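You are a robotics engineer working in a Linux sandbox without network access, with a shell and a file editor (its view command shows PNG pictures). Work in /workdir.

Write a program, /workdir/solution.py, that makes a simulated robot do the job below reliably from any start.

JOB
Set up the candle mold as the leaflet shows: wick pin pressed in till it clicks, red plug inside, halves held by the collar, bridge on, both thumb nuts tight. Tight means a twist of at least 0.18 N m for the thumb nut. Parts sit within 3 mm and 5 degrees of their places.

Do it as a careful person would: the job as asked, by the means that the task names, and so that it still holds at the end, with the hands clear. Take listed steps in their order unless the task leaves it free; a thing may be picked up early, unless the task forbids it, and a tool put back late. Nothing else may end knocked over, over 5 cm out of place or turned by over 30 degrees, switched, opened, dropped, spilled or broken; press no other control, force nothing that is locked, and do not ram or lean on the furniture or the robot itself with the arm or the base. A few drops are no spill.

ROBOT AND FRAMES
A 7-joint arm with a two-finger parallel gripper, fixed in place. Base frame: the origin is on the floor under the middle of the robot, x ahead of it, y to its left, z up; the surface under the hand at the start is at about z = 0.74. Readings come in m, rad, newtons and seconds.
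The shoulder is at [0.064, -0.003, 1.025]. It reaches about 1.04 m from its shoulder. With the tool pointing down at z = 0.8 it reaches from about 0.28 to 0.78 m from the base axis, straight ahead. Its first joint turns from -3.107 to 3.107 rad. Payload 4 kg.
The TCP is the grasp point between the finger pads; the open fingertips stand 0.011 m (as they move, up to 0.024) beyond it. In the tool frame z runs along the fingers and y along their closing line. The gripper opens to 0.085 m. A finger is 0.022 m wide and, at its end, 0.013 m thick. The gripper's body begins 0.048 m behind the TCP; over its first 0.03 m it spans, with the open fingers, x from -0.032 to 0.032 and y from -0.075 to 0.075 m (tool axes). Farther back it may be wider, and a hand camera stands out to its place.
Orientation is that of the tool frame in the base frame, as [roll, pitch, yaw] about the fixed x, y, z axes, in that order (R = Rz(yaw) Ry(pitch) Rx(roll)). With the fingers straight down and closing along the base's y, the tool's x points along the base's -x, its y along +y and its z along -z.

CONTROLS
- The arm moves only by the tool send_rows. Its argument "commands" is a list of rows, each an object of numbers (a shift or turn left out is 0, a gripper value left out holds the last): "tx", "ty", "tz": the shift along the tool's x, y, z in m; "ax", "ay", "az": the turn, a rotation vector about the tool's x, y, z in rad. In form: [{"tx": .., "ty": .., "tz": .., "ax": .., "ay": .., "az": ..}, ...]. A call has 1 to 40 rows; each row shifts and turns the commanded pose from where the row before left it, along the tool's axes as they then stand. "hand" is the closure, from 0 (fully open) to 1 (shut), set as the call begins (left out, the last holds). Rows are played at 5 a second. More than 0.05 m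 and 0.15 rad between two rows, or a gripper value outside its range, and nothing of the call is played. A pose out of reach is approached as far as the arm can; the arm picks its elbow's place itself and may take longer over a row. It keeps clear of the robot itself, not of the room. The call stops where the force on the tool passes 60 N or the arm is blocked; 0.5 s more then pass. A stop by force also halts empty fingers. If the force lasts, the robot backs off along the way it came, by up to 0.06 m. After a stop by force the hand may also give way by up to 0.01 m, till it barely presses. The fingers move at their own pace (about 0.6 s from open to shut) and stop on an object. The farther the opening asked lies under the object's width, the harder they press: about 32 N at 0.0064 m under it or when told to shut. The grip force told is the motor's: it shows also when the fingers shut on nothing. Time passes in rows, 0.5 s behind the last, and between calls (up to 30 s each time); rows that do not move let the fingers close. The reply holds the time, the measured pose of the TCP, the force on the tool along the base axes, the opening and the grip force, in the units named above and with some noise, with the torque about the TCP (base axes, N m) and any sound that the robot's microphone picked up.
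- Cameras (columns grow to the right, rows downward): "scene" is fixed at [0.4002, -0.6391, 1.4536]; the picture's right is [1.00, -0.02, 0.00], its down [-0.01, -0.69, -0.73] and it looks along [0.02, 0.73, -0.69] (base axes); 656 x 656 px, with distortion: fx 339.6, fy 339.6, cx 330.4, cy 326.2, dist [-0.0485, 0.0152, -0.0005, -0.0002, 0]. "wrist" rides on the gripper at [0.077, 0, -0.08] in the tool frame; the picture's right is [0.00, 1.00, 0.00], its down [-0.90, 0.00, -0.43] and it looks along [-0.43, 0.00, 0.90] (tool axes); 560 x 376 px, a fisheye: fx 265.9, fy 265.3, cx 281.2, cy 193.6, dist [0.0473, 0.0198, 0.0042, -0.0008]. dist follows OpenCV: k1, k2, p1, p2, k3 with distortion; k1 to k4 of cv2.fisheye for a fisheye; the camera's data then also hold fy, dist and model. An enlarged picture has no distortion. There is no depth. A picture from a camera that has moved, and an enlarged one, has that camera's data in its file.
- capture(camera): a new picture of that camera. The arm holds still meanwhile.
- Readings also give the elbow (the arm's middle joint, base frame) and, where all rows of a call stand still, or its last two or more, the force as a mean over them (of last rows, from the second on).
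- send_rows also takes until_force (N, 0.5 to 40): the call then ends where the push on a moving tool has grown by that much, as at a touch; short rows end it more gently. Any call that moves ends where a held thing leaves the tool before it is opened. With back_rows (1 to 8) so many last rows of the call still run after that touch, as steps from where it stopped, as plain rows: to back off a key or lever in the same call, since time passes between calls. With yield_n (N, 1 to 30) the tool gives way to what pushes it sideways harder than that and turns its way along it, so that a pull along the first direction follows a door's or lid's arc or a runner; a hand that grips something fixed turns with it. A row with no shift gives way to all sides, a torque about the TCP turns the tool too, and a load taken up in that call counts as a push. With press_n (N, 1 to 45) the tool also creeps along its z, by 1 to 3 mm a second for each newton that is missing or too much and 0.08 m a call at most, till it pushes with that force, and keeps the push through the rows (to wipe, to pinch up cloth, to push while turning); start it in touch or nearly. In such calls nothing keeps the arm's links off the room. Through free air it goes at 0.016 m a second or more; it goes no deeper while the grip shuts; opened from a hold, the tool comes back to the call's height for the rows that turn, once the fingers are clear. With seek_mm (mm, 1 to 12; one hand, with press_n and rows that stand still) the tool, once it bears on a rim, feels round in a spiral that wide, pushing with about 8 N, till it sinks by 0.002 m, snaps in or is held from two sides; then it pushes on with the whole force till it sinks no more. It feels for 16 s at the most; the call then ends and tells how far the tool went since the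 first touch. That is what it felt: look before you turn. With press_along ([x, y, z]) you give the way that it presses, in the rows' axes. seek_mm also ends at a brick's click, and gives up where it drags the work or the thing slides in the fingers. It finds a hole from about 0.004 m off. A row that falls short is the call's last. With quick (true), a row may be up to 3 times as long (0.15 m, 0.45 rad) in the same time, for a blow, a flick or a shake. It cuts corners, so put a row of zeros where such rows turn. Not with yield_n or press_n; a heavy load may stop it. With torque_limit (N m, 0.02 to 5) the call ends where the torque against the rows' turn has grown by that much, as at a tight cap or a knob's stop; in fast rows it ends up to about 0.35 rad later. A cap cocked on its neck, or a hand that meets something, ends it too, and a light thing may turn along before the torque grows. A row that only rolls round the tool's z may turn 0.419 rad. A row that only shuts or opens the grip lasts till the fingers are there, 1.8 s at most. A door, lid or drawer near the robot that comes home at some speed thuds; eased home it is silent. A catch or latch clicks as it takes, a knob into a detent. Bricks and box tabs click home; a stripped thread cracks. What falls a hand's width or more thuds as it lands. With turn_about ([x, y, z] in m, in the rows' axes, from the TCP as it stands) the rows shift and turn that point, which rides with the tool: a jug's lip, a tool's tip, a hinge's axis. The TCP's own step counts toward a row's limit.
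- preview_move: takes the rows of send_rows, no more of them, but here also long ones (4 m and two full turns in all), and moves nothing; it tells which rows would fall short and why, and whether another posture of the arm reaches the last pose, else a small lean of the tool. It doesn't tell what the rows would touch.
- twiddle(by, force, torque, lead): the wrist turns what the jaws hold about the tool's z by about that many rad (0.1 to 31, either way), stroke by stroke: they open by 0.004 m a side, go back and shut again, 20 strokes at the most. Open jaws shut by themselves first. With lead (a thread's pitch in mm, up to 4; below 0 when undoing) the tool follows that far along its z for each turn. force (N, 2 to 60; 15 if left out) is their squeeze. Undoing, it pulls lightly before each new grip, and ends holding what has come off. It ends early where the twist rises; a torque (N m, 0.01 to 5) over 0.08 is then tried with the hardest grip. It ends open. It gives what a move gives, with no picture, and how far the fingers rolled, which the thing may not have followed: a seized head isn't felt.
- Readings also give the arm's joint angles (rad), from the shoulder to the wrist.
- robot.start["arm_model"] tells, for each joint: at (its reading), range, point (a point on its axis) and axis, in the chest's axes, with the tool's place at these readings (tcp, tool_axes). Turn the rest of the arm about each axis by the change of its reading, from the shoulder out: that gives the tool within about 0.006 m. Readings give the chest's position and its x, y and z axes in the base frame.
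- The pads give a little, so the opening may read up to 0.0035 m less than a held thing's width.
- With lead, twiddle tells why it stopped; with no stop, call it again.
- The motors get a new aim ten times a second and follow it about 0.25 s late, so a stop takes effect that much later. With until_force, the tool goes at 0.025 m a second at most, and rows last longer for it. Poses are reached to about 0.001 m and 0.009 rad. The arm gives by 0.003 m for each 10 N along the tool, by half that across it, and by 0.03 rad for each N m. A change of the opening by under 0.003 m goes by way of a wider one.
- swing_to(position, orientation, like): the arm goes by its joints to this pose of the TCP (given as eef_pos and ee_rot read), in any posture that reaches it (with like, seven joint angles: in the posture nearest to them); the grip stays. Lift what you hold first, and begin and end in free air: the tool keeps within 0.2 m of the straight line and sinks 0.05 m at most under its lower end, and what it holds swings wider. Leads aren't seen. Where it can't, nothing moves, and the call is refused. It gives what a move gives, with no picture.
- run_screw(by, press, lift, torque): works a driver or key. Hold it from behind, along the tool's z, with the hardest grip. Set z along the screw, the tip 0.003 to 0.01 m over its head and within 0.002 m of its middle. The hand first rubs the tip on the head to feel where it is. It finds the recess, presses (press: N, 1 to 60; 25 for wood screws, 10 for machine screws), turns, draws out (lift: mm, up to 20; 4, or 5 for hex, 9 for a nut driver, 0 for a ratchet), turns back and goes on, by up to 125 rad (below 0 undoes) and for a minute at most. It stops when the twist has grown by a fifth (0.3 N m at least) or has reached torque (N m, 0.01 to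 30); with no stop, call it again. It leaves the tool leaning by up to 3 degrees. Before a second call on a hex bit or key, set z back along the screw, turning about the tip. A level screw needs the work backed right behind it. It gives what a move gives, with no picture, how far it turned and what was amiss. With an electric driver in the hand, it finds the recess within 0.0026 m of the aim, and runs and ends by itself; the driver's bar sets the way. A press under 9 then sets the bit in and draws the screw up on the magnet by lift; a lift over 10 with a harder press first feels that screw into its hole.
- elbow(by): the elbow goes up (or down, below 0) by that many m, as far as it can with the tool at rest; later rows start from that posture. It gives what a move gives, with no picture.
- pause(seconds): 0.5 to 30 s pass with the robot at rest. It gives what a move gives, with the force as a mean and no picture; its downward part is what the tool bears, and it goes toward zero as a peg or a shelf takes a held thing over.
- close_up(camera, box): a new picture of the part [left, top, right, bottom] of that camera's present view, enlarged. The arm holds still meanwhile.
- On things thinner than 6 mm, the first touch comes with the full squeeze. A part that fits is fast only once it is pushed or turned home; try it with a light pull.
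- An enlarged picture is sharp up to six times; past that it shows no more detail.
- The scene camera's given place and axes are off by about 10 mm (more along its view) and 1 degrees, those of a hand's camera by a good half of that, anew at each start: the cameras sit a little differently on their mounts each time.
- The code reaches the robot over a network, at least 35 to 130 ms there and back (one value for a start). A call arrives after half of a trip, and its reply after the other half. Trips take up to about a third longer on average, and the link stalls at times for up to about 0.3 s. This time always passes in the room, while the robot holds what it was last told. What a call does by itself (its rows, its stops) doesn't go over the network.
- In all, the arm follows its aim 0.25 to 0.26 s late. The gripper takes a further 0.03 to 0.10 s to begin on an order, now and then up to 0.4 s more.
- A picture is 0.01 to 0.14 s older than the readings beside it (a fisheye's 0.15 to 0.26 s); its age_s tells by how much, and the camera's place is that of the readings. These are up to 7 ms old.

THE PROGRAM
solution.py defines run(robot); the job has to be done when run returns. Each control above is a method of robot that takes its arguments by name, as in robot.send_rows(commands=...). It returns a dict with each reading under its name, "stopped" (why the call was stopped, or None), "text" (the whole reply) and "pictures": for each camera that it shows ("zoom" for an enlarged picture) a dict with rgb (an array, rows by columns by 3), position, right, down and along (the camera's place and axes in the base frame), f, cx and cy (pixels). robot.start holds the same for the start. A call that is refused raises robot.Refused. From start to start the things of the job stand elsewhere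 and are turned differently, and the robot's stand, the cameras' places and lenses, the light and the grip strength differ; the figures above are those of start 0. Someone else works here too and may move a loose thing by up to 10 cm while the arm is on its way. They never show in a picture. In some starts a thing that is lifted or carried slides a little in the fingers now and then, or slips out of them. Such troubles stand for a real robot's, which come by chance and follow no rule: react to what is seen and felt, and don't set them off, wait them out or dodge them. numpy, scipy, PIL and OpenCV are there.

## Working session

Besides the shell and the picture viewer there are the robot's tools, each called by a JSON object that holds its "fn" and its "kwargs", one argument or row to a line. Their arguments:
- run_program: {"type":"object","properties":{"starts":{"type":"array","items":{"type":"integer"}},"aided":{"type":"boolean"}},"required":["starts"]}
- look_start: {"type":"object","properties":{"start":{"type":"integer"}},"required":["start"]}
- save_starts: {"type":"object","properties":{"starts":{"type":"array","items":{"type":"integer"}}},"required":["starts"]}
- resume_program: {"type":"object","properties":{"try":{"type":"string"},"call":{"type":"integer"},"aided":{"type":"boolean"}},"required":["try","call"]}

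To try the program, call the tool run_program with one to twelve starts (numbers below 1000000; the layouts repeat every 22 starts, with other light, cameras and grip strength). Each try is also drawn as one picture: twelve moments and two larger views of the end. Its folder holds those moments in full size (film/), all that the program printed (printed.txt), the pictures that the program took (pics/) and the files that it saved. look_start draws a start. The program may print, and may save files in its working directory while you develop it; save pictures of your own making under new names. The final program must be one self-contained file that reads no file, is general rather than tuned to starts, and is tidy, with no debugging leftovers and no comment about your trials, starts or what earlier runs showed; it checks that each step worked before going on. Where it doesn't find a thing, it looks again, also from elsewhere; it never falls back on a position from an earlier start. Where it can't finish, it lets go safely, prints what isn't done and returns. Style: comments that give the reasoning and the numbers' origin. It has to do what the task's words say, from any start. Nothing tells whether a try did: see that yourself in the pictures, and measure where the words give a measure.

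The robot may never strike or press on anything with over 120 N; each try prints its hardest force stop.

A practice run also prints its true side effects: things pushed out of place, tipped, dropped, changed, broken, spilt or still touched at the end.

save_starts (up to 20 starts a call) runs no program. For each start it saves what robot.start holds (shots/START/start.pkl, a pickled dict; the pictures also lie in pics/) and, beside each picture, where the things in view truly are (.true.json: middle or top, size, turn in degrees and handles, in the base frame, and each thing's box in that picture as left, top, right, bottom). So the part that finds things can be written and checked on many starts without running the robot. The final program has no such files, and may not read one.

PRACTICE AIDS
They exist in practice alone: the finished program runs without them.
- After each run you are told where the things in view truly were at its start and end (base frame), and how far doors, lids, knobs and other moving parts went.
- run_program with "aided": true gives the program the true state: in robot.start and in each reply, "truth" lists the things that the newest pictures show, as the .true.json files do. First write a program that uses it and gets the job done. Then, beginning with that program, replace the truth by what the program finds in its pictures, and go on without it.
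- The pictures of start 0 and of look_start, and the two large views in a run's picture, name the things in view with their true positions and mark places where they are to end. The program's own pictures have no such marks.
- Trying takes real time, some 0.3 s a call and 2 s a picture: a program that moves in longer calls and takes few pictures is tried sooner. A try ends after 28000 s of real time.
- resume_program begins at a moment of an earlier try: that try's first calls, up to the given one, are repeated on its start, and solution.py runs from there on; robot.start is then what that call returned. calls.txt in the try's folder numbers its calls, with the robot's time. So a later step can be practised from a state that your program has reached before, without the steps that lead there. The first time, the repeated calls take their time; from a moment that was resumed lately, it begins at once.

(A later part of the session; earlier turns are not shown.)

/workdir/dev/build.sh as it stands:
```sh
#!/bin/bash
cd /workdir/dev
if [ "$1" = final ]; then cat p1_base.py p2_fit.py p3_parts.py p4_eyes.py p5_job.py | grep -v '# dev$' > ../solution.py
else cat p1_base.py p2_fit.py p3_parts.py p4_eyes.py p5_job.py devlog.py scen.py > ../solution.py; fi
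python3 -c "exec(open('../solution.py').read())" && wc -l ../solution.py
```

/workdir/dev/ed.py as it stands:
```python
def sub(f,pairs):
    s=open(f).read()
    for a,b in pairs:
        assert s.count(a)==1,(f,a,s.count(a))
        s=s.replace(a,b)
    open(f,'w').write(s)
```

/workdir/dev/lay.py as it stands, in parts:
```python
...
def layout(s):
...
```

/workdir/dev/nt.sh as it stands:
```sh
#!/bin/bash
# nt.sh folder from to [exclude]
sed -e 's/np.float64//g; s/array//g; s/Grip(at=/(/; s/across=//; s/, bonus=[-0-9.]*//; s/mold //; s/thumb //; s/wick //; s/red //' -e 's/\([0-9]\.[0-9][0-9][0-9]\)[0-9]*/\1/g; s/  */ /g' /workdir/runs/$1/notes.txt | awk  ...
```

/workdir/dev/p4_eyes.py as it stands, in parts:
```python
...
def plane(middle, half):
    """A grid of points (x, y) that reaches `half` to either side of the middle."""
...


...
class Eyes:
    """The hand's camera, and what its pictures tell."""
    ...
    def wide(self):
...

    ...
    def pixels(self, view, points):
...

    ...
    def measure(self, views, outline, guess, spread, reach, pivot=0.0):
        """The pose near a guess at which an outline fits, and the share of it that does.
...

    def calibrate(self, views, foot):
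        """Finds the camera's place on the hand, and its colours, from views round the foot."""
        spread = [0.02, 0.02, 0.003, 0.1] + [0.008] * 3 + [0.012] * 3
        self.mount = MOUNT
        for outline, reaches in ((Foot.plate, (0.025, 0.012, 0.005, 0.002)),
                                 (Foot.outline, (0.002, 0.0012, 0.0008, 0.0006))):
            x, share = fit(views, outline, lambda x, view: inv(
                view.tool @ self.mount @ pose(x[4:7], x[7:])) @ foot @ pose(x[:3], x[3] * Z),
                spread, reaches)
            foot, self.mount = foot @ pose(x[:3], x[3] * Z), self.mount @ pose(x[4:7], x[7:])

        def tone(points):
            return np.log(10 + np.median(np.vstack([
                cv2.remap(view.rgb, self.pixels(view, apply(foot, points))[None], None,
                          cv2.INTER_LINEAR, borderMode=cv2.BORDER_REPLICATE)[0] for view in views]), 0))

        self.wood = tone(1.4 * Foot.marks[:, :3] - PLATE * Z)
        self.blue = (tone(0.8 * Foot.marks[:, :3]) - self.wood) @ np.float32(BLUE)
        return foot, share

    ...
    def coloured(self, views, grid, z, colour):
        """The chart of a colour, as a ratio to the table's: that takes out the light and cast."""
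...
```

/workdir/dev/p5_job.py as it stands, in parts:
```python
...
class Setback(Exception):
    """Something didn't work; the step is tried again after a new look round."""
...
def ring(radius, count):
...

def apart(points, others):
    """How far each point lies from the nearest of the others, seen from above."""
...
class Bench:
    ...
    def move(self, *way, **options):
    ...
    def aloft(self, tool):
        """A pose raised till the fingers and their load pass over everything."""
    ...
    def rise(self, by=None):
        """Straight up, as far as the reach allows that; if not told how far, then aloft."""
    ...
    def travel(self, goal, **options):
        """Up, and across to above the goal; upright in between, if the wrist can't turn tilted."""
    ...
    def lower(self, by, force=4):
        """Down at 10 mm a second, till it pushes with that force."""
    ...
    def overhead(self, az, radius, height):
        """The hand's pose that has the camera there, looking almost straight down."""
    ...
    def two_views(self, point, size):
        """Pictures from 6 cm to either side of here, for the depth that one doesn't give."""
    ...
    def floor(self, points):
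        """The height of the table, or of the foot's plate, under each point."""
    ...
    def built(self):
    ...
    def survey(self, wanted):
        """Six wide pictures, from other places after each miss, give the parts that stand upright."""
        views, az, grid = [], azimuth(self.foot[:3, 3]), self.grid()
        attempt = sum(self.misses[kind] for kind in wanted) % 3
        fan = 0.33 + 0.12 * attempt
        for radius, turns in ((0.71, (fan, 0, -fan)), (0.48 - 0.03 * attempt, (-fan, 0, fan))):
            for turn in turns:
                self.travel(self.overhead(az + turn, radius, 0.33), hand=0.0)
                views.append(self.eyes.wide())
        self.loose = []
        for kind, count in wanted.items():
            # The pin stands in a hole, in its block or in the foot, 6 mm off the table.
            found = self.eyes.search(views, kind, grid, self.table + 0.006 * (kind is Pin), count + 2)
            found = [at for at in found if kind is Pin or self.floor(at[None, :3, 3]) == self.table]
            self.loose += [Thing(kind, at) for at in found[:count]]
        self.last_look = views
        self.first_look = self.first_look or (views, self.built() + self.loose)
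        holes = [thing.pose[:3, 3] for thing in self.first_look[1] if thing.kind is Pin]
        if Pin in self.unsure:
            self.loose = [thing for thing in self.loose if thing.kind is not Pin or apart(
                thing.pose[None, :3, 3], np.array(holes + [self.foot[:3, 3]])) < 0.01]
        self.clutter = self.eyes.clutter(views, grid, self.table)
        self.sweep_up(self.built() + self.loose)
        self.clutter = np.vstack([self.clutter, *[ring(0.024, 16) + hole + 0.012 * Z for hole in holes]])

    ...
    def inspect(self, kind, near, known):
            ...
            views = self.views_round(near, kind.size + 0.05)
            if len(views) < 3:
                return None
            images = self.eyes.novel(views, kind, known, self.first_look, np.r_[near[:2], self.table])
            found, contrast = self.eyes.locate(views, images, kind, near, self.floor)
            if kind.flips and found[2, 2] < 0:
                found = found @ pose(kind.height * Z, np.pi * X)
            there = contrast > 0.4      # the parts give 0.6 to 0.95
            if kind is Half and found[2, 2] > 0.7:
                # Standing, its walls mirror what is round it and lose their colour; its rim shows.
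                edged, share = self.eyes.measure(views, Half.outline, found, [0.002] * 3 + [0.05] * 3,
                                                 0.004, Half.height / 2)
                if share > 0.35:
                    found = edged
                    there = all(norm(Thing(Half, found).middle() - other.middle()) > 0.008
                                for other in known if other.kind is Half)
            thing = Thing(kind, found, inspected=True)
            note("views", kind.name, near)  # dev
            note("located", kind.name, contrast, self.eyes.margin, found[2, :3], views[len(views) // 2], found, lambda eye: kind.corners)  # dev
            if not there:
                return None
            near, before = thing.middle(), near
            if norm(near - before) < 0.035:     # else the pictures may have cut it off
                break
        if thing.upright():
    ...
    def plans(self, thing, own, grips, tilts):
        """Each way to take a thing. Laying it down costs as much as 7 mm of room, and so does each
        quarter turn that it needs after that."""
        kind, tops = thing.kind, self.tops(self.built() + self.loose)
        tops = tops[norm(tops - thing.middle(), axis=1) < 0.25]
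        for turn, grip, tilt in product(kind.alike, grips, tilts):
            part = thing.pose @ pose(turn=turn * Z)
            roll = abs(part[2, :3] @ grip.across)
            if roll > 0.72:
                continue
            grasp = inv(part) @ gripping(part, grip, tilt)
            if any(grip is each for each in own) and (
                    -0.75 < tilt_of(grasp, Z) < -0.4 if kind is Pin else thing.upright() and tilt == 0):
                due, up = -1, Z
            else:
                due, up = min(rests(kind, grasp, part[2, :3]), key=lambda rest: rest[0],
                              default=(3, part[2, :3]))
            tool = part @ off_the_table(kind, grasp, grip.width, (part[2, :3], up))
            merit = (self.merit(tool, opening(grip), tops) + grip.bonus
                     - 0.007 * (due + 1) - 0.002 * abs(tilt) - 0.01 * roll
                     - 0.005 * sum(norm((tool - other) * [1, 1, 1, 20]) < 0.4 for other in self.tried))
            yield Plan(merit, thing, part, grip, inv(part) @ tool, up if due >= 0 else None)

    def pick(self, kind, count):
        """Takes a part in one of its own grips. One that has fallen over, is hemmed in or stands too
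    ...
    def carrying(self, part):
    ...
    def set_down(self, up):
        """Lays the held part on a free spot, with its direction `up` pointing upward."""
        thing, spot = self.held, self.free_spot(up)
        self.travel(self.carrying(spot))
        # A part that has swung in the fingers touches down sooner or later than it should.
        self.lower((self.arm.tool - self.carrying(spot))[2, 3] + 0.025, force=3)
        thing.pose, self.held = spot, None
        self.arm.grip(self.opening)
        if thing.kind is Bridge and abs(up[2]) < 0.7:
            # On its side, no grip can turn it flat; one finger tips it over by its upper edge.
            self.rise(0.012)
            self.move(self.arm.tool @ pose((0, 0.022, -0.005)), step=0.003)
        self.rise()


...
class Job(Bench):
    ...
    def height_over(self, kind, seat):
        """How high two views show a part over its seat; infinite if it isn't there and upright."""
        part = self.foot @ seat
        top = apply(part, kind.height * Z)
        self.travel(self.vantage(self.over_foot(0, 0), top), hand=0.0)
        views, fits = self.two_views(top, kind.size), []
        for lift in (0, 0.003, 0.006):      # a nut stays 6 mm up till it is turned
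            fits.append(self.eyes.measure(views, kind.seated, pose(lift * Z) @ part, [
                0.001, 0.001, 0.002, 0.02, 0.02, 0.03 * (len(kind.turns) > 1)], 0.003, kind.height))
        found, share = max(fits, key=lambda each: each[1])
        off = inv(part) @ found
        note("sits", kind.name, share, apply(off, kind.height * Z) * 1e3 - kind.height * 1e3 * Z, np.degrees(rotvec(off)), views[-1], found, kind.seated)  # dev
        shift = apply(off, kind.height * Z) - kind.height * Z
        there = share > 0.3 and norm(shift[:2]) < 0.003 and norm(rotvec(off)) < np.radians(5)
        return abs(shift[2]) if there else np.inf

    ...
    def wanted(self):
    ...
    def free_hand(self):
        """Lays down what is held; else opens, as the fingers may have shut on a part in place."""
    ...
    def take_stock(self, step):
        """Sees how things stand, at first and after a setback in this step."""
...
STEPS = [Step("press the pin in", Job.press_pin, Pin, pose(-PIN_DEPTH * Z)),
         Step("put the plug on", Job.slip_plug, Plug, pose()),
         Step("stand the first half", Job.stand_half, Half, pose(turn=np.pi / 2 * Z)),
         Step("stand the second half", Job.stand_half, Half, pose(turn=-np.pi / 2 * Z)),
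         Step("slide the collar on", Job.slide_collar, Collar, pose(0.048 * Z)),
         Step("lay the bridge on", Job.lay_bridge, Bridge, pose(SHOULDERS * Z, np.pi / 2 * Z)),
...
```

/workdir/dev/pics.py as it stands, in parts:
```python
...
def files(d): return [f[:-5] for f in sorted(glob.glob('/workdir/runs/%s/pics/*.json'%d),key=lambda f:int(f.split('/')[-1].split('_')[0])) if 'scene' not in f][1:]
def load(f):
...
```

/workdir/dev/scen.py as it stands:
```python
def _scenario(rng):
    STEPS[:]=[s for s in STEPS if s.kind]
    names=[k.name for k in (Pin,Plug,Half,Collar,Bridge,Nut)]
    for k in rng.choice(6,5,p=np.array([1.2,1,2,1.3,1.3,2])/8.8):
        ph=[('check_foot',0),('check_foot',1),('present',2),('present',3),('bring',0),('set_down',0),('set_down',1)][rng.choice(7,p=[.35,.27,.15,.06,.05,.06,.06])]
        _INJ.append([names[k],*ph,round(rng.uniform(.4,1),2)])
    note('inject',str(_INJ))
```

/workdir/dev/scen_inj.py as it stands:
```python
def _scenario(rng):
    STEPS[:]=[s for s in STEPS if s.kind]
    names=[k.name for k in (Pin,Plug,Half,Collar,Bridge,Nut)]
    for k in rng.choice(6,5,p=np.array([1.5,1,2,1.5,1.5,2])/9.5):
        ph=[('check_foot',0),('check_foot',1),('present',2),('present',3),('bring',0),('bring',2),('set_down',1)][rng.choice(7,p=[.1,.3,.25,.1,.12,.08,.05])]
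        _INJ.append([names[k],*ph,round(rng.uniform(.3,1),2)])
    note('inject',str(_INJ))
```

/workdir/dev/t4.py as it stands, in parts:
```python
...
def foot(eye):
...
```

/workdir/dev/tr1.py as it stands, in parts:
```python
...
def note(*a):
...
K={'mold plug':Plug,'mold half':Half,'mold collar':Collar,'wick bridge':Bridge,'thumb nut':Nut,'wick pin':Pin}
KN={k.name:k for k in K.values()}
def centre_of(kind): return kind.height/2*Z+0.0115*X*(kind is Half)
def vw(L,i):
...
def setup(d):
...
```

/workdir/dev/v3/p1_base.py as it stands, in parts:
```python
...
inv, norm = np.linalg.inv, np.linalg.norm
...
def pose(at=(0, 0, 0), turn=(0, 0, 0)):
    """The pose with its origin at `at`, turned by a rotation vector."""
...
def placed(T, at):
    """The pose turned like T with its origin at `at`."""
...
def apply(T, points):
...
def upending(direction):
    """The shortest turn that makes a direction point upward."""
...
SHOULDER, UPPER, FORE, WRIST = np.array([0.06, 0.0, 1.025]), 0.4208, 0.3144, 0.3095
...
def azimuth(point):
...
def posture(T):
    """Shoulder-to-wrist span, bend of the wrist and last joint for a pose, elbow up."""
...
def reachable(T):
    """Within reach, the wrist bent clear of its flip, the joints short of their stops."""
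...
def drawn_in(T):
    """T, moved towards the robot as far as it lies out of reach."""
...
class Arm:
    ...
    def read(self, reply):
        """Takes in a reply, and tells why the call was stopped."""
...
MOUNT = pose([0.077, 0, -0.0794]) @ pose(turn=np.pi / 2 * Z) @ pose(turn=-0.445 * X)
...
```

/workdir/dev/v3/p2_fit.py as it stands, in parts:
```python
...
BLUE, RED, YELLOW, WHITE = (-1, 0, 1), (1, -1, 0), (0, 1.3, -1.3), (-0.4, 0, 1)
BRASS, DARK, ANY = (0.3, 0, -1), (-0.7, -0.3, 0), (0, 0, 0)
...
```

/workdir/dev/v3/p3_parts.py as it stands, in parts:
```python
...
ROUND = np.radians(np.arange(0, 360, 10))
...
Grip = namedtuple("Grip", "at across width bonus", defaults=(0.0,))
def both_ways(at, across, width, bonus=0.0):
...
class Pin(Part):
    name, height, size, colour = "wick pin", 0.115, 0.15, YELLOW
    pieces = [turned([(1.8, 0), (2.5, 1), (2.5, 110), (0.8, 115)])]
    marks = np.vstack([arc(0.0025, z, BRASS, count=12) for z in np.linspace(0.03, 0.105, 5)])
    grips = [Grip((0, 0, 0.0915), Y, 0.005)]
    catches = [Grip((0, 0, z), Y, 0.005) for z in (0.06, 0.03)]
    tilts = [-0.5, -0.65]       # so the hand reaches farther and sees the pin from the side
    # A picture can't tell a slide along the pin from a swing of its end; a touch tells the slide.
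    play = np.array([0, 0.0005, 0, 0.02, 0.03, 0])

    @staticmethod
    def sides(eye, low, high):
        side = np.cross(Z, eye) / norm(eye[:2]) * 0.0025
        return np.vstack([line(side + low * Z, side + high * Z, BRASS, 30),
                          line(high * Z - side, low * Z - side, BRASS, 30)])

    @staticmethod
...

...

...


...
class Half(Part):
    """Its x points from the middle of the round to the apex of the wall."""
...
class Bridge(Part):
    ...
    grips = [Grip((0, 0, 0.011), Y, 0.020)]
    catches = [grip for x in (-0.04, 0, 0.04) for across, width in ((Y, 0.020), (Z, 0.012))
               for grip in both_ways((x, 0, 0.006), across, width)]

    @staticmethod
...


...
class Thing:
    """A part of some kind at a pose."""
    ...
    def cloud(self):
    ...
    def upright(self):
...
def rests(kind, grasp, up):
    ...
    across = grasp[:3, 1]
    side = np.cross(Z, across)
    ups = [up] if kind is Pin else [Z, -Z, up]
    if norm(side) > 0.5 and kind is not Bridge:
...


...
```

```bash
cd /workdir/dev; python3 - <<'E'
from ed import sub
sub('p3_parts.py',[
('catches = [Grip((0, 0, z), Y, 0.005) for z in (0.06, 0.03)]','catches = [Grip((0, 0, z), Y, 0.005, -0.03 * abs(z - 0.06)) for z in (0.104, 0.06, 0.03, 0.007)]'),
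('''    catches = [grip for x in (-0.04, 0, 0.04) for across, width in ((Y, 0.020), (Z, 0.012))
               for grip in both_ways((x, 0, 0.006), across, width)]
''','''    # Off its middle; on its side, by its upper 7 mm.
    catches = [grip for x in (-0.04, 0, 0.04) for y, across, width in ((0, Y, 0.020), (0.011, Z, 0.012))
               for grip in both_ways((x, y, 0.006), across, width, -0.01 * abs(x))]
'''),
('''    side = np.cross(Z, across)
    ups = [up]''','''    if kind is Bridge and abs(across[2]) > 0.7:
        # No tilt turns it flat; leant sideways well past its balance at 0.54 rad, it falls flat.
        yield 0, np.cos(0.75) * up + np.sin(0.75) * across
    side = np.cross(Z, across)
    ups = [up]'''),
])
sub('p5_job.py',[
('''            if kind is Half and found[2, 2] > 0.7:
                # Standing, its walls mirror what is round it and lose their colour; its rim shows.
                edged, share = self.eyes.measure(views, Half.outline, found, [0.002] * 3 + [0.05] * 3,
                                                 0.004, Half.height / 2)
                if share > 0.35:
                    found = edged
                    there = all(norm(Thing(Half, found).middle() - other.middle()) > 0.008
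                                for other in known if other.kind is Half)
''','''            if kind is not Pin and found[2, 2] > 0.7:
                # Edges tell more than colour, which shadows smear and a standing half's walls,
                # mirroring the foot, lose.
                middle = apply(found, kind.height / 2 * Z)
                flat = placed(upending(found[:3, 2]) @ found, np.r_[middle[:2], self.floor(middle[None])])
                edged, share = self.eyes.best(views, kind.outline, (found, flat),
                                              [0.002] * 3 + [0.05] * 3, 0.004, kind.height / 2)
                note("edged", kind.name, share, found[2, 2], views[len(views) // 2], edged, kind.outline)  # dev
                if share > 0.35:
                    found = edged
                    there = all(norm(Thing(kind, found).middle() - other.middle()) > 0.008
                                for other in known if other.kind is kind)
'''),
('''        views, fits = self.two_views(top, kind.size), []
        for lift in (0, 0.003, 0.006):      # a nut stays 6 mm up till it is turned
            fits.append(self.eyes.measure(views, kind.seated, pose(lift * Z) @ part, [
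                0.001, 0.001, 0.002, 0.02, 0.02, 0.03 * (len(kind.turns) > 1)], 0.003, kind.height))
        found, share = max(fits, key=lambda each: each[1])
''','''        views = self.two_views(top, kind.size)
        guesses = [pose(lift * Z) @ part for lift in (0, 0.003, 0.006)]     # a loose nut is 6 mm up
        spread = [0.001, 0.001, 0.002, 0.02, 0.02, 0.03 * (len(kind.turns) > 1)]
        found, share = self.eyes.best(views, kind.seated, guesses, spread, 0.003, kind.height)
'''),
('''            if roll > 0.72:
                continue
''','''            if roll > 0.72 or apply(part, np.array(grip.at))[2] < thing.cloud()[:, 2].min() + 0.0005:
                continue
'''),
('''        self.arm.grip(self.opening)
        if thing.kind is Bridge and abs(up[2]) < 0.7:
            # On its side, no grip can turn it flat; one finger tips it over by its upper edge.
            self.rise(0.012)
            self.move(self.arm.tool @ pose((0, 0.022, -0.005)), step=0.003)
        self.rise()
''','''        if abs(self.arm.tool[2, 1]) > 0.5:      # leant sideways, the lower finger has little room
            self.arm.grip(self.arm.width + 0.006)
            self.move(self.arm.tool @ pose(-0.02 * Z), step=0.004)
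        else:
            self.arm.grip(self.opening)
        self.rise()
'''),
])
sub('p4_eyes.py',[
('''    def calibrate(self, views, foot):''','''    def best(self, views, outline, guesses, *settings):
        """The best of the measurements that begin at several guesses."""
        return max((self.measure(views, outline, guess, *settings) for guess in guesses),
                   key=lambda each: each[1])

    def calibrate(self, views, foot):'''),
])
E
cat > lh2.py <<'E'
# edge refinement of located flat parts, from notes.pkl
from tr1 import *
NM={v.name:k for k,v in K.items()}
for d in sys.argv[1:]:
    d='/workdir/runs/'+d; L,txt,nc,j=setup(d); N=pickle.load(open(d+'/notes.pkl','rb'))
    for n,a,T,tool,mount in N:
        if a[0]=='located' and a[1]!='wick pin' and T[2,2]>.7:
            idx=[]; i=n; kind=KN[a[1]]
            while len(idx)<5 and L[i][0] in('close_up','send_rows') and n-i<12:
                if L[i][0]=='close_up': idx.append(i)
                i-=1
            views=[vw(L,i) for i in idx]; tr=[t for i in idx for t in L[i][2]['truth'] if t['name']==NM[a[1]]]
            middle = apply(T, kind.height / 2 * Z)
            flat = placed(upending(T[:3, 2]) @ T, np.r_[middle[:2], j.floor(middle[None])]); out=[]
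            for g in (T,flat):
                F,s=j.eyes.measure(views,kind.outline,g,[0.002]*3+[0.05]*3,0.004,kind.height/2)
                e=min([(apply(F,centre_of(kind))-t['centre'],t['tilt']) for t in tr],key=lambda q:norm(q[0])) if tr else (np.ones(3),0)
                out.append('| %.2f %s %.1f/%d'%(s,(e[0]*1e3).round(1),np.degrees(np.arccos(F[2,2])),e[1]))
            print(n,a[1],'c %.2f t %.0f'%(a[2],np.degrees(np.arccos(T[2,2]))),*out,flush=True)
E
(timeout 550 python3 lh2.py 029_start105 029_start106 026_start78 > /tmp/a.txt &  timeout 550 python3 lh2.py 029_start103 029_start104 026_start77 026_start79 > /tmp/b.txt; wait); cat /tmp/a.txt /tmp/b.txt
```

```text
126 red plug c 0.97 t 1 | 0.86 [0.5 0.1 0.4] 0.6/0 | 0.86 [0.5 0.1 0.4] 0.6/0
446 collar c 0.93 t 1 | 0.82 [ 0.   0.2 -0.1] 0.3/0 | 0.81 [ 0.   0.2 -0.1] 0.2/0
502 collar c 0.91 t 0 | 0.76 [-0.1  0.4 -0.3] 0.3/0 | 0.77 [-0.1  0.4 -0.3] 0.3/0
778 bridge c 0.70 t 11 | 0.77 [-0.1 -0.1 -0.2] 0.2/0 | 0.78 [-0.1 -0.1 -0.2] 0.1/0
798 bridge c 0.55 t 16 | 0.81 [ 0.4 -0.4 -0.2] 0.2/0 | 0.82 [ 0.4 -0.4 -0.2] 0.3/0
819 bridge c 0.71 t 19 | 0.78 [ 0.2  0.2 -0.1] 0.9/0 | 0.79 [ 0.2  0.2 -0.1] 0.7/0
864 bridge c 0.72 t 21 | 0.81 [-0.3  0.5 -0. ] 0.5/0 | 0.79 [-0.3  0.5 -0. ] 1.0/0
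907 bridge c 0.69 t 20 | 0.76 [-0.3  0.4 -0.2] 0.7/0 | 0.76 [-0.3  0.4 -0.2] 0.4/0
949 bridge c 0.77 t 19 | 0.94 [-0.4  0.2 -0.2] 0.4/0 | 0.93 [-0.4  0.2 -0.2] 0.1/0
988 bridge c 0.75 t 22 | 0.86 [-0.2  0.4 -0.2] 0.2/0 | 0.86 [-0.2  0.4 -0.2] 0.1/0
1031 bridge c 0.68 t 0 | 0.73 [-0.3  0.3 -0. ] 1.2/0 | 0.74 [-0.3  0.3 -0. ] 1.2/0
1067 thumb nut c 0.81 t 4 | 0.84 [-0.1  0.6 -0. ] 0.3/0 | 0.84 [-0.1  0.6 -0. ] 0.2/0
223 collar c 0.92 t 0 | 0.69 [-0.3 -0.5  0.5] 0.2/0 | 0.69 [-0.3 -0.5  0.5] 0.2/0
351 thumb nut c 0.87 t 1 | 0.85 [-0.5  0.2  0. ] 0.2/0 | 0.85 [-0.5  0.2  0. ] 0.2/0
361 thumb nut c 0.88 t 2 | 0.98 [-0.4  0.1  0.3] 0.1/0 | 0.98 [-0.4  0.1  0.3] 0.0/0
482 thumb nut c 0.86 t 1 | 0.85 [ 0.  -0.2  0.9] 0.3/0 | 0.85 [ 0.  -0.2  0.9] 0.3/0
574 thumb nut c 0.90 t 2 | 0.78 [ 0.1 -0.1  1.1] 1.1/0 | 0.78 [ 0.1 -0.1  1.1] 1.0/0
329 mold half c 0.25 t 0 | 0.78 [-0.2 -0.2 -1. ] 0.4/0 | 0.78 [-0.2 -0.2 -1. ] 0.4/0
339 mold half c 0.22 t 0 | 0.83 [-0.4 -0.5 -1. ] 0.3/0 | 0.83 [-0.4 -0.5 -1. ] 0.3/0
549 collar c 0.90 t 0 | 0.73 [-0.1  0.2  0.1] 0.0/180 | 0.74 [-0.1  0.2  0.1] 0.2/180
657 bridge c 0.73 t 8 | 0.61 [-0.1 -0.2 -0.2] 1.3/0 | 0.61 [-0.1 -0.2 -0.2] 1.5/0
684 bridge c 0.72 t 12 | 0.78 [ 0.3 -0.5 -0.2] 1.4/0 | 0.80 [ 0.3 -0.5 -0.2] 0.9/0
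709 bridge c 0.78 t 3 | 0.72 [ 0.4 -0.2  0. ] 0.4/0 | 0.72 [ 0.4 -0.2  0. ] 0.4/0
789 thumb nut c 0.81 t 1 | 0.91 [ 0.4 -0.1 -0.2] 0.1/0 | 0.91 [ 0.4 -0.1 -0.2] 0.1/0
798 thumb nut c 0.85 t 5 | 0.78 [-0.4  0.3 -0.2] 0.2/0 | 0.78 [-0.5  0.3 -0.2] 0.3/0
252 collar c 0.92 t 1 | 0.86 [ 0.2  0.2 -0.3] 0.0/0 | 0.85 [ 0.2  0.2 -0.3] 0.1/0
533 bridge c 0.53 t 11 | 0.61 [ 0.1 -0.1 -0.5] 1.2/0 | 0.61 [ 0.1 -0.1 -0.4] 1.1/0
555 bridge c 0.64 t 2 | 0.82 [-0.3  0.1 -0.2] 0.3/0 | 0.82 [-0.3  0.1 -0.2] 0.4/0
603 bridge c 0.72 t 17 | 0.68 [-0.4 -0.3 -0.4] 1.5/0 | 0.67 [-0.4 -0.3 -0.4] 2.0/0
623 bridge c 0.70 t 0 | 0.68 [-0.4  0.1 -0.2] 1.8/0 | 0.68 [-0.4  0.1 -0.2] 1.8/0
197 red plug c 0.97 t 1 | 0.86 [ 0.5 -0.3  0.7] 0.4/0 | 0.86 [ 0.5 -0.3  0.7] 0.4/0
270 red plug c 0.97 t 1 | 0.91 [0.2 0.5 0.3] 0.4/0 | 0.90 [0.2 0.5 0.3] 0.4/0
414 mold half c 0.57 t 32 | 0.74 [ 0.   0.2 -0.7] 31.3/32 | 0.07 [  4.3   5.  -15.9] 9.0/32
697 thumb nut c 0.84 t 1 | 0.99 [ 0.1  0.5 -0.1] 0.3/0 | 0.99 [ 0.1  0.5 -0.1] 0.2/0
706 thumb nut c 0.78 t 2 | 0.96 [-0.  -0.5 -0. ] 0.0/0 | 0.96 [-0.  -0.5 -0. ] 0.1/0
354 thumb nut c 0.87 t 2 | 0.80 [0.  0.  0.1] 0.3/0 | 0.81 [0.  0.  0.1] 0.3/0
402 thumb nut c 0.88 t 4 | 0.92 [-0.1  0.   0.4] 0.1/0 | 0.91 [-0.1 -0.   0.4] 0.2/0
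410 thumb nut c 0.87 t 3 | 1.00 [-0.5 -0.4  0.2] 0.2/0 | 1.00 [-0.5 -0.4  0.2] 0.3/0
```

```bash
cd /workdir/dev; python3 - <<'E'
from ed import sub
sub('p5_job.py',[
('''                middle = apply(found, kind.height / 2 * Z)
                flat = placed(upending(found[:3, 2]) @ found, np.r_[middle[:2], self.floor(middle[None])])
                edged, share = self.eyes.best(views, kind.outline, (found, flat),
                                              [0.002] * 3 + [0.05] * 3, 0.004, kind.height / 2)
''','''                edged, share = self.eyes.measure(views, kind.outline, found, [0.002] * 3 + [0.05] * 3,
                                                 0.004, kind.height / 2)
'''),
('''        guesses = [pose(lift * Z) @ part for lift in (0, 0.003, 0.006)]     # a loose nut is 6 mm up
        spread = [0.001, 0.001, 0.002, 0.02, 0.02, 0.03 * (len(kind.turns) > 1)]
        found, share = self.eyes.best(views, kind.seated, guesses, spread, 0.003, kind.height)
''','''        spread = [0.001, 0.001, 0.002, 0.02, 0.02, 0.03 * (len(kind.turns) > 1)]
        fits = [self.eyes.measure(views, kind.seated, pose(lift * Z) @ part, spread, 0.003, kind.height)
                for lift in (0, 0.003, 0.006)]      # a nut stays 6 mm up till it is turned
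        found, share = max(fits, key=lambda each: each[1])
'''),
])
s=open('p4_eyes.py').read(); a=s.index('    def best('); b=s.index('    def calibrate('); open('p4_eyes.py','w').write(s[:a]+s[b:])
E
grep -h "search mold half" ../runs/029_start103/notes.txt | head -14 | cut -c1-80; for r in ../runs/02[689]_*; do echo $r $(grep -h "search mold half" $r/notes.txt | head -4 | awk '{print $6}'); done; for k in "red plug" collar bridge "thumb nut" "wick pin"; do echo $k; for r in ../runs/02[689]_*; do echo -n "[" $(grep -h "^\[2[0-9] .*search $k" $r/notes.txt | sed 's/.*search [a-z ]*//' | awk '{print $1}') "]"; done; echo; done
```

```text
[28 t=54] search mold half 0.599 [0.65 0.23]
[28 t=54] search mold half 0.591 [0.59 0.39]
[67 t=123] search mold half 0.613 [0.65 0.23]
[67 t=123] search mold half 0.605 [0.59 0.39]
[104 t=216] search mold half 0.805 [0.66 0.23]
[104 t=216] search mold half 0.537 [0.59 0.39]
[141 t=308] search mold half 0.635 [0.66 0.23]
[208 t=492] search mold half 0.657 [0.66 0.23]
[384 t=879] search mold half 0.588 [0.65 0.23]
../runs/026_start76 0.822 0.649 0.846 0.828
../runs/026_start77 0.823 0.601 0.828 0.601
../runs/026_start78 0.805 0.610 0.702 0.588
../runs/026_start79 0.875 0.816 0.878 0.809
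../runs/028_start100 0.702 0.638 0.719
../runs/028_start102 0.732 0.685
../runs/029_start103 0.599 0.591 0.613 0.605
../runs/029_start104 0.899 0.875
../runs/029_start105 0.888 0.684 0.888 0.687
../runs/029_start106 0.743 0.575
red plug
[ 0.862 ][ 0.869 ][ 0.908 ][ 0.894 ][ 0.886 ][ 0.855 ][ 0.863 ][ 0.904 ][ 0.897 ][ 0.851 ]
collar
[ 0.792 ][ 0.807 ][ 0.750 ][ 0.805 ][ 0.627 ][ 0.818 ][ 0.754 ][ 0.813 ][ 0.826 ][ 0.798 ]
bridge
[ 0.682 ][ 0.635 ][ 0.564 ][ 0.655 ][ 0.586 ][ 0.581 ][ 0.610 ][ 0.682 ][ 0.571 ][ 0.648 ]
thumb nut
[ 0.890 0.874 ][ 0.797 0.767 ][ 0.883 0.825 ][ 0.815 0.453 ][ 0.795 0.777 ][ 0.794 0.788 ][ 0.877 0.825 ][ 0.846 0.720 ][ 0.864 0.617 ][ 0.845 0.742 ]
wick pin
[ 0.817 ][ 0.788 ][ 0.853 ][ 0.819 ][ 0.828 ][ 0.804 ][ 0.756 ][ 0.865 ][ 0.846 ][ 0.802 ]
```

```bash
cd /workdir/dev; grep -h "search thumb" ../runs/026_start79/notes.txt ../runs/029_start105/notes.txt | head -12 | cut -c1-70; cat > /tmp/t3.py <<'E'
from tr1 import *
rows=[]
for d in ('026_start79','029_start105'):
    L,txt,nc,j=setup('/workdir/runs/'+d); caps=[i for i in range(nc,len(L)) if L[i][0]=='capture'][:6]; V=[vw(L,i) for i in caps]
    m=re.findall(r'search thumb nut ([\d.]+) \[\s*(\S+)\s+(\S+)\s*\]',txt)[1]; 
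    tr=min([t for i in caps for t in L[i][2]['truth'] if t['name']=='thumb nut'],key=lambda t:norm(np.array(t['centre'][:2])-[float(m[1]),float(m[2])])); print(m,tr['centre'])
    ims=[]
    for v in V:
        p=j.eyes.pixels(v,np.array(tr['centre'])); print(p.round(),end=' ')
        ims.append(cv2.resize(cv2.getRectSubPix(np.clip(v.rgb,0,255).astype(np.uint8)[...,::-1].copy(),(60,60),tuple(map(float,np.clip(p,0,[559,375])))),(180,180),interpolation=cv2.INTER_CUBIC))
    g=plane(tr['centre'][:2],(.04,.04)); ims.append(cv2.resize(np.dstack([(j.eyes.coloured(V,g,.754,c)*255).astype(np.uint8) for c in (DARK,YELLOW,YELLOW)]),(180,180)))
    rows.append(np.hstack(ims))
cv2.imwrite('/tmp/m.png',np.vstack(rows))
E
PYTHONPATH=.:$PYTHONPATH python3 /tmp/t3.py
```

```text
[28 t=57] search thumb nut 0.815 [ 0.72 -0.14]
[28 t=57] search thumb nut 0.453 [ 0.42 -0.12]
[65 t=124] search thumb nut 0.861 [ 0.72 -0.13]
[392 t=713] search thumb nut 0.866 [ 0.72 -0.13]
[392 t=713] search thumb nut 0.831 [ 0.49 -0.03]
[28 t=52] search thumb nut 0.864 [ 0.58 -0.14]
[28 t=52] search thumb nut 0.617 [ 0.52 -0.08]
[97 t=161] search thumb nut 0.880 [ 0.58 -0.14]
[97 t=161] search thumb nut 0.658 [ 0.52 -0.08]
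[205 t=332] search thumb nut 0.879 [ 0.58 -0.14]
[205 t=332] search thumb nut 0.626 [ 0.52 -0.08]
[310 t=570] search thumb nut 0.872 [ 0.58 -0.14]
('0.453', '0.42', '-0.12') [0.423, -0.118, 0.748]
[430. 414.] [392. 392.] [328. 384.] [338. 249.] [415. 276.] [461. 314.] ('0.617', '0.52', '-0.08') [0.517, -0.078, 0.748]
[441. 376.] [368. 354.] [264. 348.] [263. 183.] [386. 199.] [469. 245.] 
```

View /tmp/m.png

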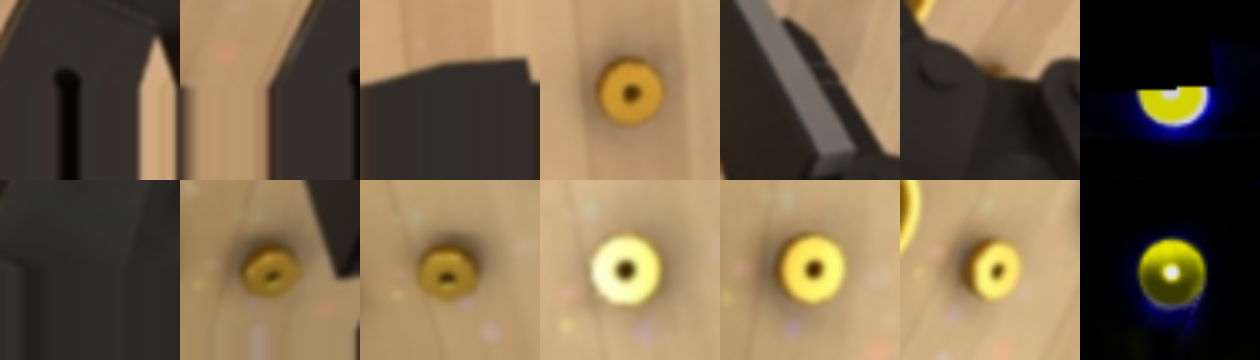

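```bash
cd /workdir/dev; cat > cov.py <<'E'
from pics import *
import lay
lens=load([f for f in files('027_start101') if 'wrist' in f][1])
j=Job.__new__(Job); j.table=.74; e=Eyes.__new__(Eyes); e.mount=MOUNT
import copy
P=[]
for n in range(22):
    TR=lay.layout(n); pin=[t['centre'] for t in TR if t['name']=='wick pin'][0]; foot=np.array(pin)-[.069,.236,0]
    for t in TR:
        if t['name'] in('mold plug','mold half','mold collar','wick bridge','thumb nut','wick pin'): P.append((azimuth(foot),np.array(t['centre'])+[0,0,.04*(t['name']=='mold half')],t['name']))
A=np.array([(azimuth(p)-a,norm(p[:2]-SHOULDER[:2])) for a,p,_ in P]); print('az',A[:,0].min(),A[:,0].max(),'r',A[:,1].min(),A[:,1].max())
def count(design,az,pts):
    c=np.zeros(len(pts))
    for r,turn in design:
        v=copy.copy(lens); v.tool=drawn_in(j.overhead(az+turn,r,.33)); px=e.pixels(v,pts); u,w=px[:,0],px[:,1]
        c+=(abs(u-280)<276)&(w>3)&(w<np.where(abs(u-280)<60,315,235))
    return c
def rows(*R): return [(r,t) for r,T in R for t in T]
D={'now0':rows((.71,(.33,0,-.33)),(.48,(-.33,0,.33))),'now1':rows((.71,(.45,0,-.45)),(.45,(-.45,0,.45))),'now2':rows((.71,(.57,0,-.57)),(.42,(-.57,0,.57))),
'a':rows((.68,(.35,0,-.35)),(.52,(-.3,.3)),(.36,(.5,0,-.5))),'b':rows((.68,(.33,0,-.33)),(.5,(-.5,0,.5)),(.35,(.4,-.4))),'c':rows((.68,(.33,0,-.33)),(.5,(-.45,0,.45)),(.34,(.5,0,-.5)))}
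for k,d in D.items():
    m=[count(d,a,p+np.array(ring(.02,6))).min() for a,p,_ in P]; f=np.concatenate([count(d,a,p*[1,1,0]+.75*Z+np.array(ring(.07,8))) for a,p,_ in P])
    print(k,'reach',[int(reachable(drawn_in(j.overhead(0,r,.33)))) for r in sorted({r for r,_ in d})],'start',np.bincount(np.int0(m) if hasattr(np,'int0') else np.array(m,int)),'fallen',np.bincount(f.astype(int)))
for r in(.32,.34,.36,.4): print(r,posture(j.overhead(0,r,.33)))
E
PYTHONPATH=.:$PYTHONPATH python3 cov.py
```

```text
az -0.6037186710276243 0.5485153090407973 r 0.38013155617496425 0.8632989053624474
now0 reach [1, 1] start [ 4  7 67 45 45  8] fallen [  2  72 214 338 605 164  13]
now1 reach [1, 1] start [ 0 10 81 69 14  2] fallen [  1  43 312 621 344  87]
now2 reach [1, 1] start [  2  16 109  48   1] fallen [  1  25 546 669 152  15]
a reach [1, 1, 1] start [ 0  1 43 27 55 39 11] fallen [  0   2  69 197 421 378 326  15]
b reach [1, 1, 1] start [ 0  1 36 35 58 38  8] fallen [  0   5  74 261 330 407 273  57   1]
c reach [1, 1, 1] start [ 0  1 20 42 32 52 22  7] fallen [  0   4  29 156 326 311 385 183  14]
0.32 (np.float64(0.2891165987944168), np.float64(0.626979969057352), np.float64(-3.112991010992304e-16))
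0.34 (np.float64(0.301229328457675), np.float64(0.6096546401256099), np.float64(-2.988005762252943e-16))
0.36 (np.float64(0.31414934179092585), np.float64(0.5976913315494324), np.float64(-2.87620709317848e-16))
0.4 (np.float64(0.34203977867624136), np.float64(0.5876428046316484), np.float64(-2.66530363826808e-16))
```

```bash
cd /workdir/dev; python3 - <<'E'
from ed import sub
sub('p5_job.py',[
('''        """Six wide pictures, from other places after each miss, give the parts that stand upright."""''',
 '''        """Eight wide pictures, from other places after each miss, give the parts that stand upright."""'''),
('''        fan = 0.33 + 0.12 * attempt
        for radius, turns in ((0.71, (fan, 0, -fan)), (0.48 - 0.03 * attempt, (-fan, 0, fan))):
            for turn in turns:
                self.travel(self.overhead(az + turn, radius, 0.33), hand=0.0)
''','''        for radius, turns in ((0.36, (0.5, 0, -0.5)), (0.52, (-0.3, 0.3)), (0.68, (0.35, 0, -0.35))):
            for turn in turns:
                self.travel(self.overhead(az + turn * (1 + 0.3 * attempt), radius + 0.02 * attempt, 0.33),
                            hand=0.0)
'''),
('''        self.last_look = views
''','''        missing = wanted - Counter(thing.kind for thing in self.loose)
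        if missing and not self.first_look and attempt < 2:
            # Later looks are compared with the first, so every part should be known in it.
            self.misses[next(iter(missing))] += 1
            raise Setback("not all the parts are to be seen")
        self.last_look = views
'''),
])
import pickle,numpy as np
N=pickle.load(open('../runs/029_start105/notes.pkl','rb'))
T=[T for n,a,T,_,_ in N if n==645][0]
open('scen.py','w').write('''
def _scenario(rng):
    global _run
    def _run(robot):
        job=Job(robot); job.calibrate()
        for s in STEPS[:5]: job.done[s.name]=s
        job.misses[Bridge]=2; job.survey(job.wanted()); job.misses.clear()
        B=Thing(Bridge,np.array(%s)); job.first_look[1].append(B); job.unsure[Bridge]=B.middle()
        job.loose=[t for t in job.loose if t.kind is not Bridge]
        job.pick(Bridge,1); job.rise(); job.eyes.wide()
'''%T.round(4).tolist())
E
./build.sh
```

```text
1657 ../solution.py
```

{"fn": "resume_program", "kwargs": {
  "try": "029_start105",
  "call": 645,
  "aided": true
}}

```text
start 105: the simulator could not run this start; take another
```

```bash
cd /workdir; d=$(ls runs | tail -1); echo $d; dev/nt.sh $d 0 3000 "views|] step|foot |feel|sits|tip " | cut -c1-170 | head -40
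```

```text
030_start105sed: can't read /workdir/runs/030_start105/notes.txt: No such file or directory
```

```bash
cd /workdir; ls -la runs/030_start105; tail -5 runs/030_start105/*.txt; df -h /workdir /tmp | cat; free -m; du -sh runs
```

```text
total 96
drwxr-xr-x  3 agent agent  4096 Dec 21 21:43 .
drwxr-xr-x 71 agent agent  4096 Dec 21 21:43 ..
drwxr-xr-x  2 agent agent  4096 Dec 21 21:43 .link
-rw-r--r--  1 agent agent     0 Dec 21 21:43 printed.txt
-rw-r--r--  1 agent agent 82973 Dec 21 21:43 solution.py
Filesystem      Size  Used Avail Use% Mounted on
/dev/vda        252G  3.5G   78G   5% /
/dev/vda        252G  3.5G   78G   5% /
               total        used        free      shared  buff/cache   available
Mem:            3987         284        3777          13          99        3702
Swap:              0           0           0
2.0G	runs
```

```bash
cd /workdir/dev; cat > scen.py <<'E'
def _scenario(rng):
    global _run
    def _run(robot):
        job=Job(robot); job.take_stock(STEPS[0]); sides=0
        for k in range(6):
            try:
                job.pick(Bridge,1)
                tops=job.tops(job.built()+[t for t in job.loose if t is not job.held]); up=np.array([0,np.sin(1.35),np.cos(1.35)]); opts=[]
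                for x,y,yaw in product(np.arange(.45,.7,.03),job.foot[1,3]+np.arange(-.3,.3,.03),ROUND[::3]):
                    p=pose((x,y,job.table+.062),yaw*Z)@upending(up); t=job.carrying(p)
                    if reachable(t) and reachable(job.aloft(t)) and posture(t)[1]>.6: opts.append((apart(np.array([t[:3,3]-b*t[:3,2] for b in (0,.1,.2,.3)]),tops).min(),t))
                t=max(opts,key=lambda o:o[0])[1]; job.travel(t); job.lower((job.arm.tool-t)[2,3]+.01,3); job.rise(.012)
                job.held=None; job.arm.grip(.032); job.move(job.arm.tool@pose(-.035*Z)); job.rise(); job.unsure[Bridge]=t[:3,3]
                job.travel(job.overhead(azimuth(t[:3,3]),norm(t[:2,3]-SHOULDER[:2])-.05,.33),hand=0.); job.eyes.wide()
                b=[q for q in robot.truth if q['name']=='wick bridge'][0]; note('bridge now',b['tilt'],b['centre']); sides+=80<b['tilt']<100
                job.survey(job.wanted())
                if sides>=3: job.pick(Bridge,1); break
            except Setback as e: note('setback',str(e)); job.free_hand(); job.survey(job.wanted())
E
./build.sh
```

```text
1665 ../solution.py
```

{"fn": "run_program", "kwargs": {
  "starts": [107],
  "aided": true
}}

```text
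start 107: the program ran to its end; ended at 913 s after 387 calls; force stops 0; side effects: none; picture: runs/031_start107/film.png
truly, at the start (base frame, m): mold plug middle [0.607, 0.219, 0.749], turned 22.0 degrees; mold half middle [0.517, 0.191, 0.78], turned -136.0 degrees; mold half middle [0.473, 0.101, 0.78], turned -38.0 degrees; mold collar middle [0.539, -0.126, 0.749], turned 34.0 degrees; wick bridge middle [0.676, -0.098, 0.746], turned 159.0 degrees; wick pin middle [0.708, 0.306, 0.804], turned -180.0 degrees; thumb nut middle [0.521, -0.242, 0.748], turned 64.0 degrees; thumb nut middle [0.685, -0.199, 0.748], turned 33.0 degrees; clay wheel bead middle [0.58, -0.335, 0.748], turned -70.0 degrees
truly, at the end (base frame, m): mold plug middle [0.607, 0.219, 0.749], turned 22.0 degrees; mold half middle [0.517, 0.191, 0.78], turned -136.0 degrees; mold half middle [0.473, 0.101, 0.78], turned -38.0 degrees; mold collar middle [0.539, -0.126, 0.749], turned 34.0 degrees; wick bridge middle [0.442, 0.357, 0.746], turned 34.0 degrees; wick pin middle [0.708, 0.306, 0.804], turned -180.0 degrees; thumb nut middle [0.521, -0.242, 0.748], turned 64.0 degrees; thumb nut middle [0.684, -0.199, 0.748], turned 34.0 degrees; clay bowl bead middle [0.67, -0.335, 0.751], turned -70.0 degrees; mold foot middle [0.64, 0.07, 0.799], turned -90.0 degrees; clay wheel bead middle [0.58, -0.335, 0.748], turned -70.0 degrees; clay bird middle [0.735, -0.379, 0.763], turned -90.0 degrees; clay barrel bead middle [0.66, -0.42, 0.749], turned -70.0 degrees; clay ball bead middle [0.58, -0.42, 0.755], turned -70.0 degrees; leaflet middle [0.934, 0.084, 0.873], turned -95.0 degrees
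```

```bash
cd /workdir; d=$(ls runs | tail -1); echo $d; dev/nt.sh $d 0 40 "views|] step|foot |feel|sits|tip " | cut -c1-100 | head -12;  dev/nt.sh $d 40 3000 "search|views|] step|foot |feel|sits|tip |sight|hold|shut|traces" | cut -c1-170 | head -60
```

```text
031_start107
[15 t=33] calib 0.890 [0.64 0.07 0.76] [[-0. -0.9 -0.43 0.08] [ 1. -0. 0.01 0. ] [-0.01 -0.43 0.9 -0
[31 t=54] search pin 0.819 [0.71 0.31]
[31 t=54] search plug 0.859 [0.61 0.22]
[31 t=54] search half 0.801 [0.46 0.11]
[31 t=54] search half 0.727 [0.53 0.2 ]
[31 t=54] search collar 0.799 [ 0.54 -0.12]
[31 t=54] search bridge 0.641 [ 0.68 -0.1 ]
[31 t=54] search nut 0.729 [ 0.69 -0.2 ]
[31 t=54] search nut 0.637 [ 0.52 -0.24]
[31 t=54] take bridge 0.008 [ 0.68 -0.1 0.74] tilt 0.000 ((0, 0, 0.011), ([0., 1., 0.]), width=0.02)
[33 t=69] sight bridge 0.625 [-1.16 -0.14 0. ] | err [ 0.3 0.3 -0.2] tilt 0.0/0
[37 t=77] sight bridge 0.825 [0.33 0.11 0. ] | err [ 0.7 0.5 -0.2] tilt 0.0/0
[46 t=90] setback the bridge slipped out of the fingers
[73 t=153] edged bridge 0.785 0.997 | err [-0.2 0.4 -0.1] tilt 1.6/180
[73 t=153] located bridge 0.645 0.640 [-0. -0.03 1. ] | err [-0.2 0.4 -0.1] tilt 1.6/180
[73 t=153] take bridge 0.007 [ 0.67 -0.15 0.74] tilt 0.000 ((0, 0, 0.011), ([0., 1., 0.]), width=0.02) None
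[98 t=215] bridge now 180 [0.484, 0.277, 0.746]
[126 t=277] edged bridge 0.832 1.000 | err [ 0.3 0.4 -0.4] tilt 0.1/180
[126 t=277] located bridge 0.770 0.900 [ 0. -0. 1.] | err [ 0.3 0.4 -0.4] tilt 0.1/180
[126 t=277] take bridge -0.000 [0.48 0.28 0.74] tilt 0.000 ((0.04, 0, 0.006), ([-0., -1., -0.]), width=0.02) [0. 0. 1.]
[139 t=312] spot 0.018 [0.5 0.34 0.74]
[145 t=336] take bridge 0.008 [0.5 0.34 0.74] tilt 0.000 ((0, 0, 0.011), ([0., 1., 0.]), width=0.02) None
[167 t=380] bridge now 90 [0.506, 0.247, 0.75]
[192 t=433] located bridge 0.733 0.710 [ 0. -1. 0.07] | err [-0.1 -0.2 -0.1] tilt 85.7/90
[192 t=433] take bridge -0.001 [0.51 0.24 0.75] tilt -0.200 ((-0.04, 0.011, 0.006), ([-0., -0., -1.]), width=0.012) [-0. 0.73 -0.63]
[198 t=458] spot 0.017 [0.56 0.34 0.76]
[216 t=506] edged bridge 0.732 0.998 | err [-0.4 0.1 -0.5] tilt 0.4/0
[216 t=506] located bridge 0.741 0.770 [-0. -0.01 1. ] | err [-0.4 0.1 -0.5] tilt 0.4/0
[216 t=506] take bridge 0.007 [0.56 0.34 0.74] tilt 0.000 ((0, 0, 0.011), ([0., 1., 0.]), width=0.02) None
 !! [231 t=544] ['STOP stopped in row 6: the held thing left the tool; the commanded pose is now the measuone']
[231 t=544] setback the bridge slipped out of the fingers
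[259 t=603] located bridge 0.785 0.750 [0. 1. 0.03] | err [ 0. 0.9 -0.2] tilt 88.2/90
[259 t=603] take bridge 0.000 [0.58 0.33 0.75] tilt 0.000 ((0, 0.011, 0.006), ([-0., -0., -1.]), width=0.012) [ 0. 0.73 -0.66]
[265 t=630] spot 0.017 [0.56 0.34 0.76]
[283 t=677] edged bridge 0.843 1.000 | err [ 0.5 -0.2 -0.3] tilt 0.3/0
[283 t=677] located bridge 0.803 0.940 [-0. 0.01 1. ] | err [ 0.5 -0.2 -0.3] tilt 0.3/0
[283 t=677] take bridge 0.007 [0.56 0.34 0.74] tilt 0.000 ((0, 0, 0.011), ([0., 1., 0.]), width=0.02) None
[304 t=736] bridge now 0 [0.491, 0.274, 0.746]
[330 t=792] edged bridge 0.728 0.997 | err [-0.1 -0.4 -0.1] tilt 0.3/0
[330 t=792] located bridge 0.692 0.710 [0. 0. 1.] | err [-0.1 -0.4 -0.1] tilt 0.3/0
[330 t=792] take bridge 0.000 [0.49 0.27 0.74] tilt 0.000 ((0.04, 0, 0.006), ([-0., -1., -0.]), width=0.02) [0. 0. 1.]
[343 t=828] spot 0.018 [0.53 0.34 0.74]
[349 t=851] take bridge 0.008 [0.53 0.34 0.74] tilt 0.000 ((0, 0, 0.011), ([0., 1., 0.]), width=0.02) None
[371 t=895] bridge now 0 [0.442, 0.357, 0.746]
```

```bash
cd /workdir/dev; cat > scen.py <<'E'
def _scenario(rng):
    names=[k.name for k in (Pin,Plug,Half,Collar,Bridge,Nut)]
    for k in rng.choice(6,4,p=np.array([1.2,1,2,1.3,1.3,2])/8.8):
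        ph=[('check_foot',0),('check_foot',1),('present',2),('present',3),('bring',0),('set_down',0),('set_down',1)][rng.choice(7,p=[.35,.27,.15,.06,.05,.06,.06])]
        _INJ.append([names[k],*ph,round(rng.uniform(.4,1),2)])
    note('inject',str(_INJ))
E
cp scen.py scen_inj.py; ./build.sh
```

```text
1653 ../solution.py
```

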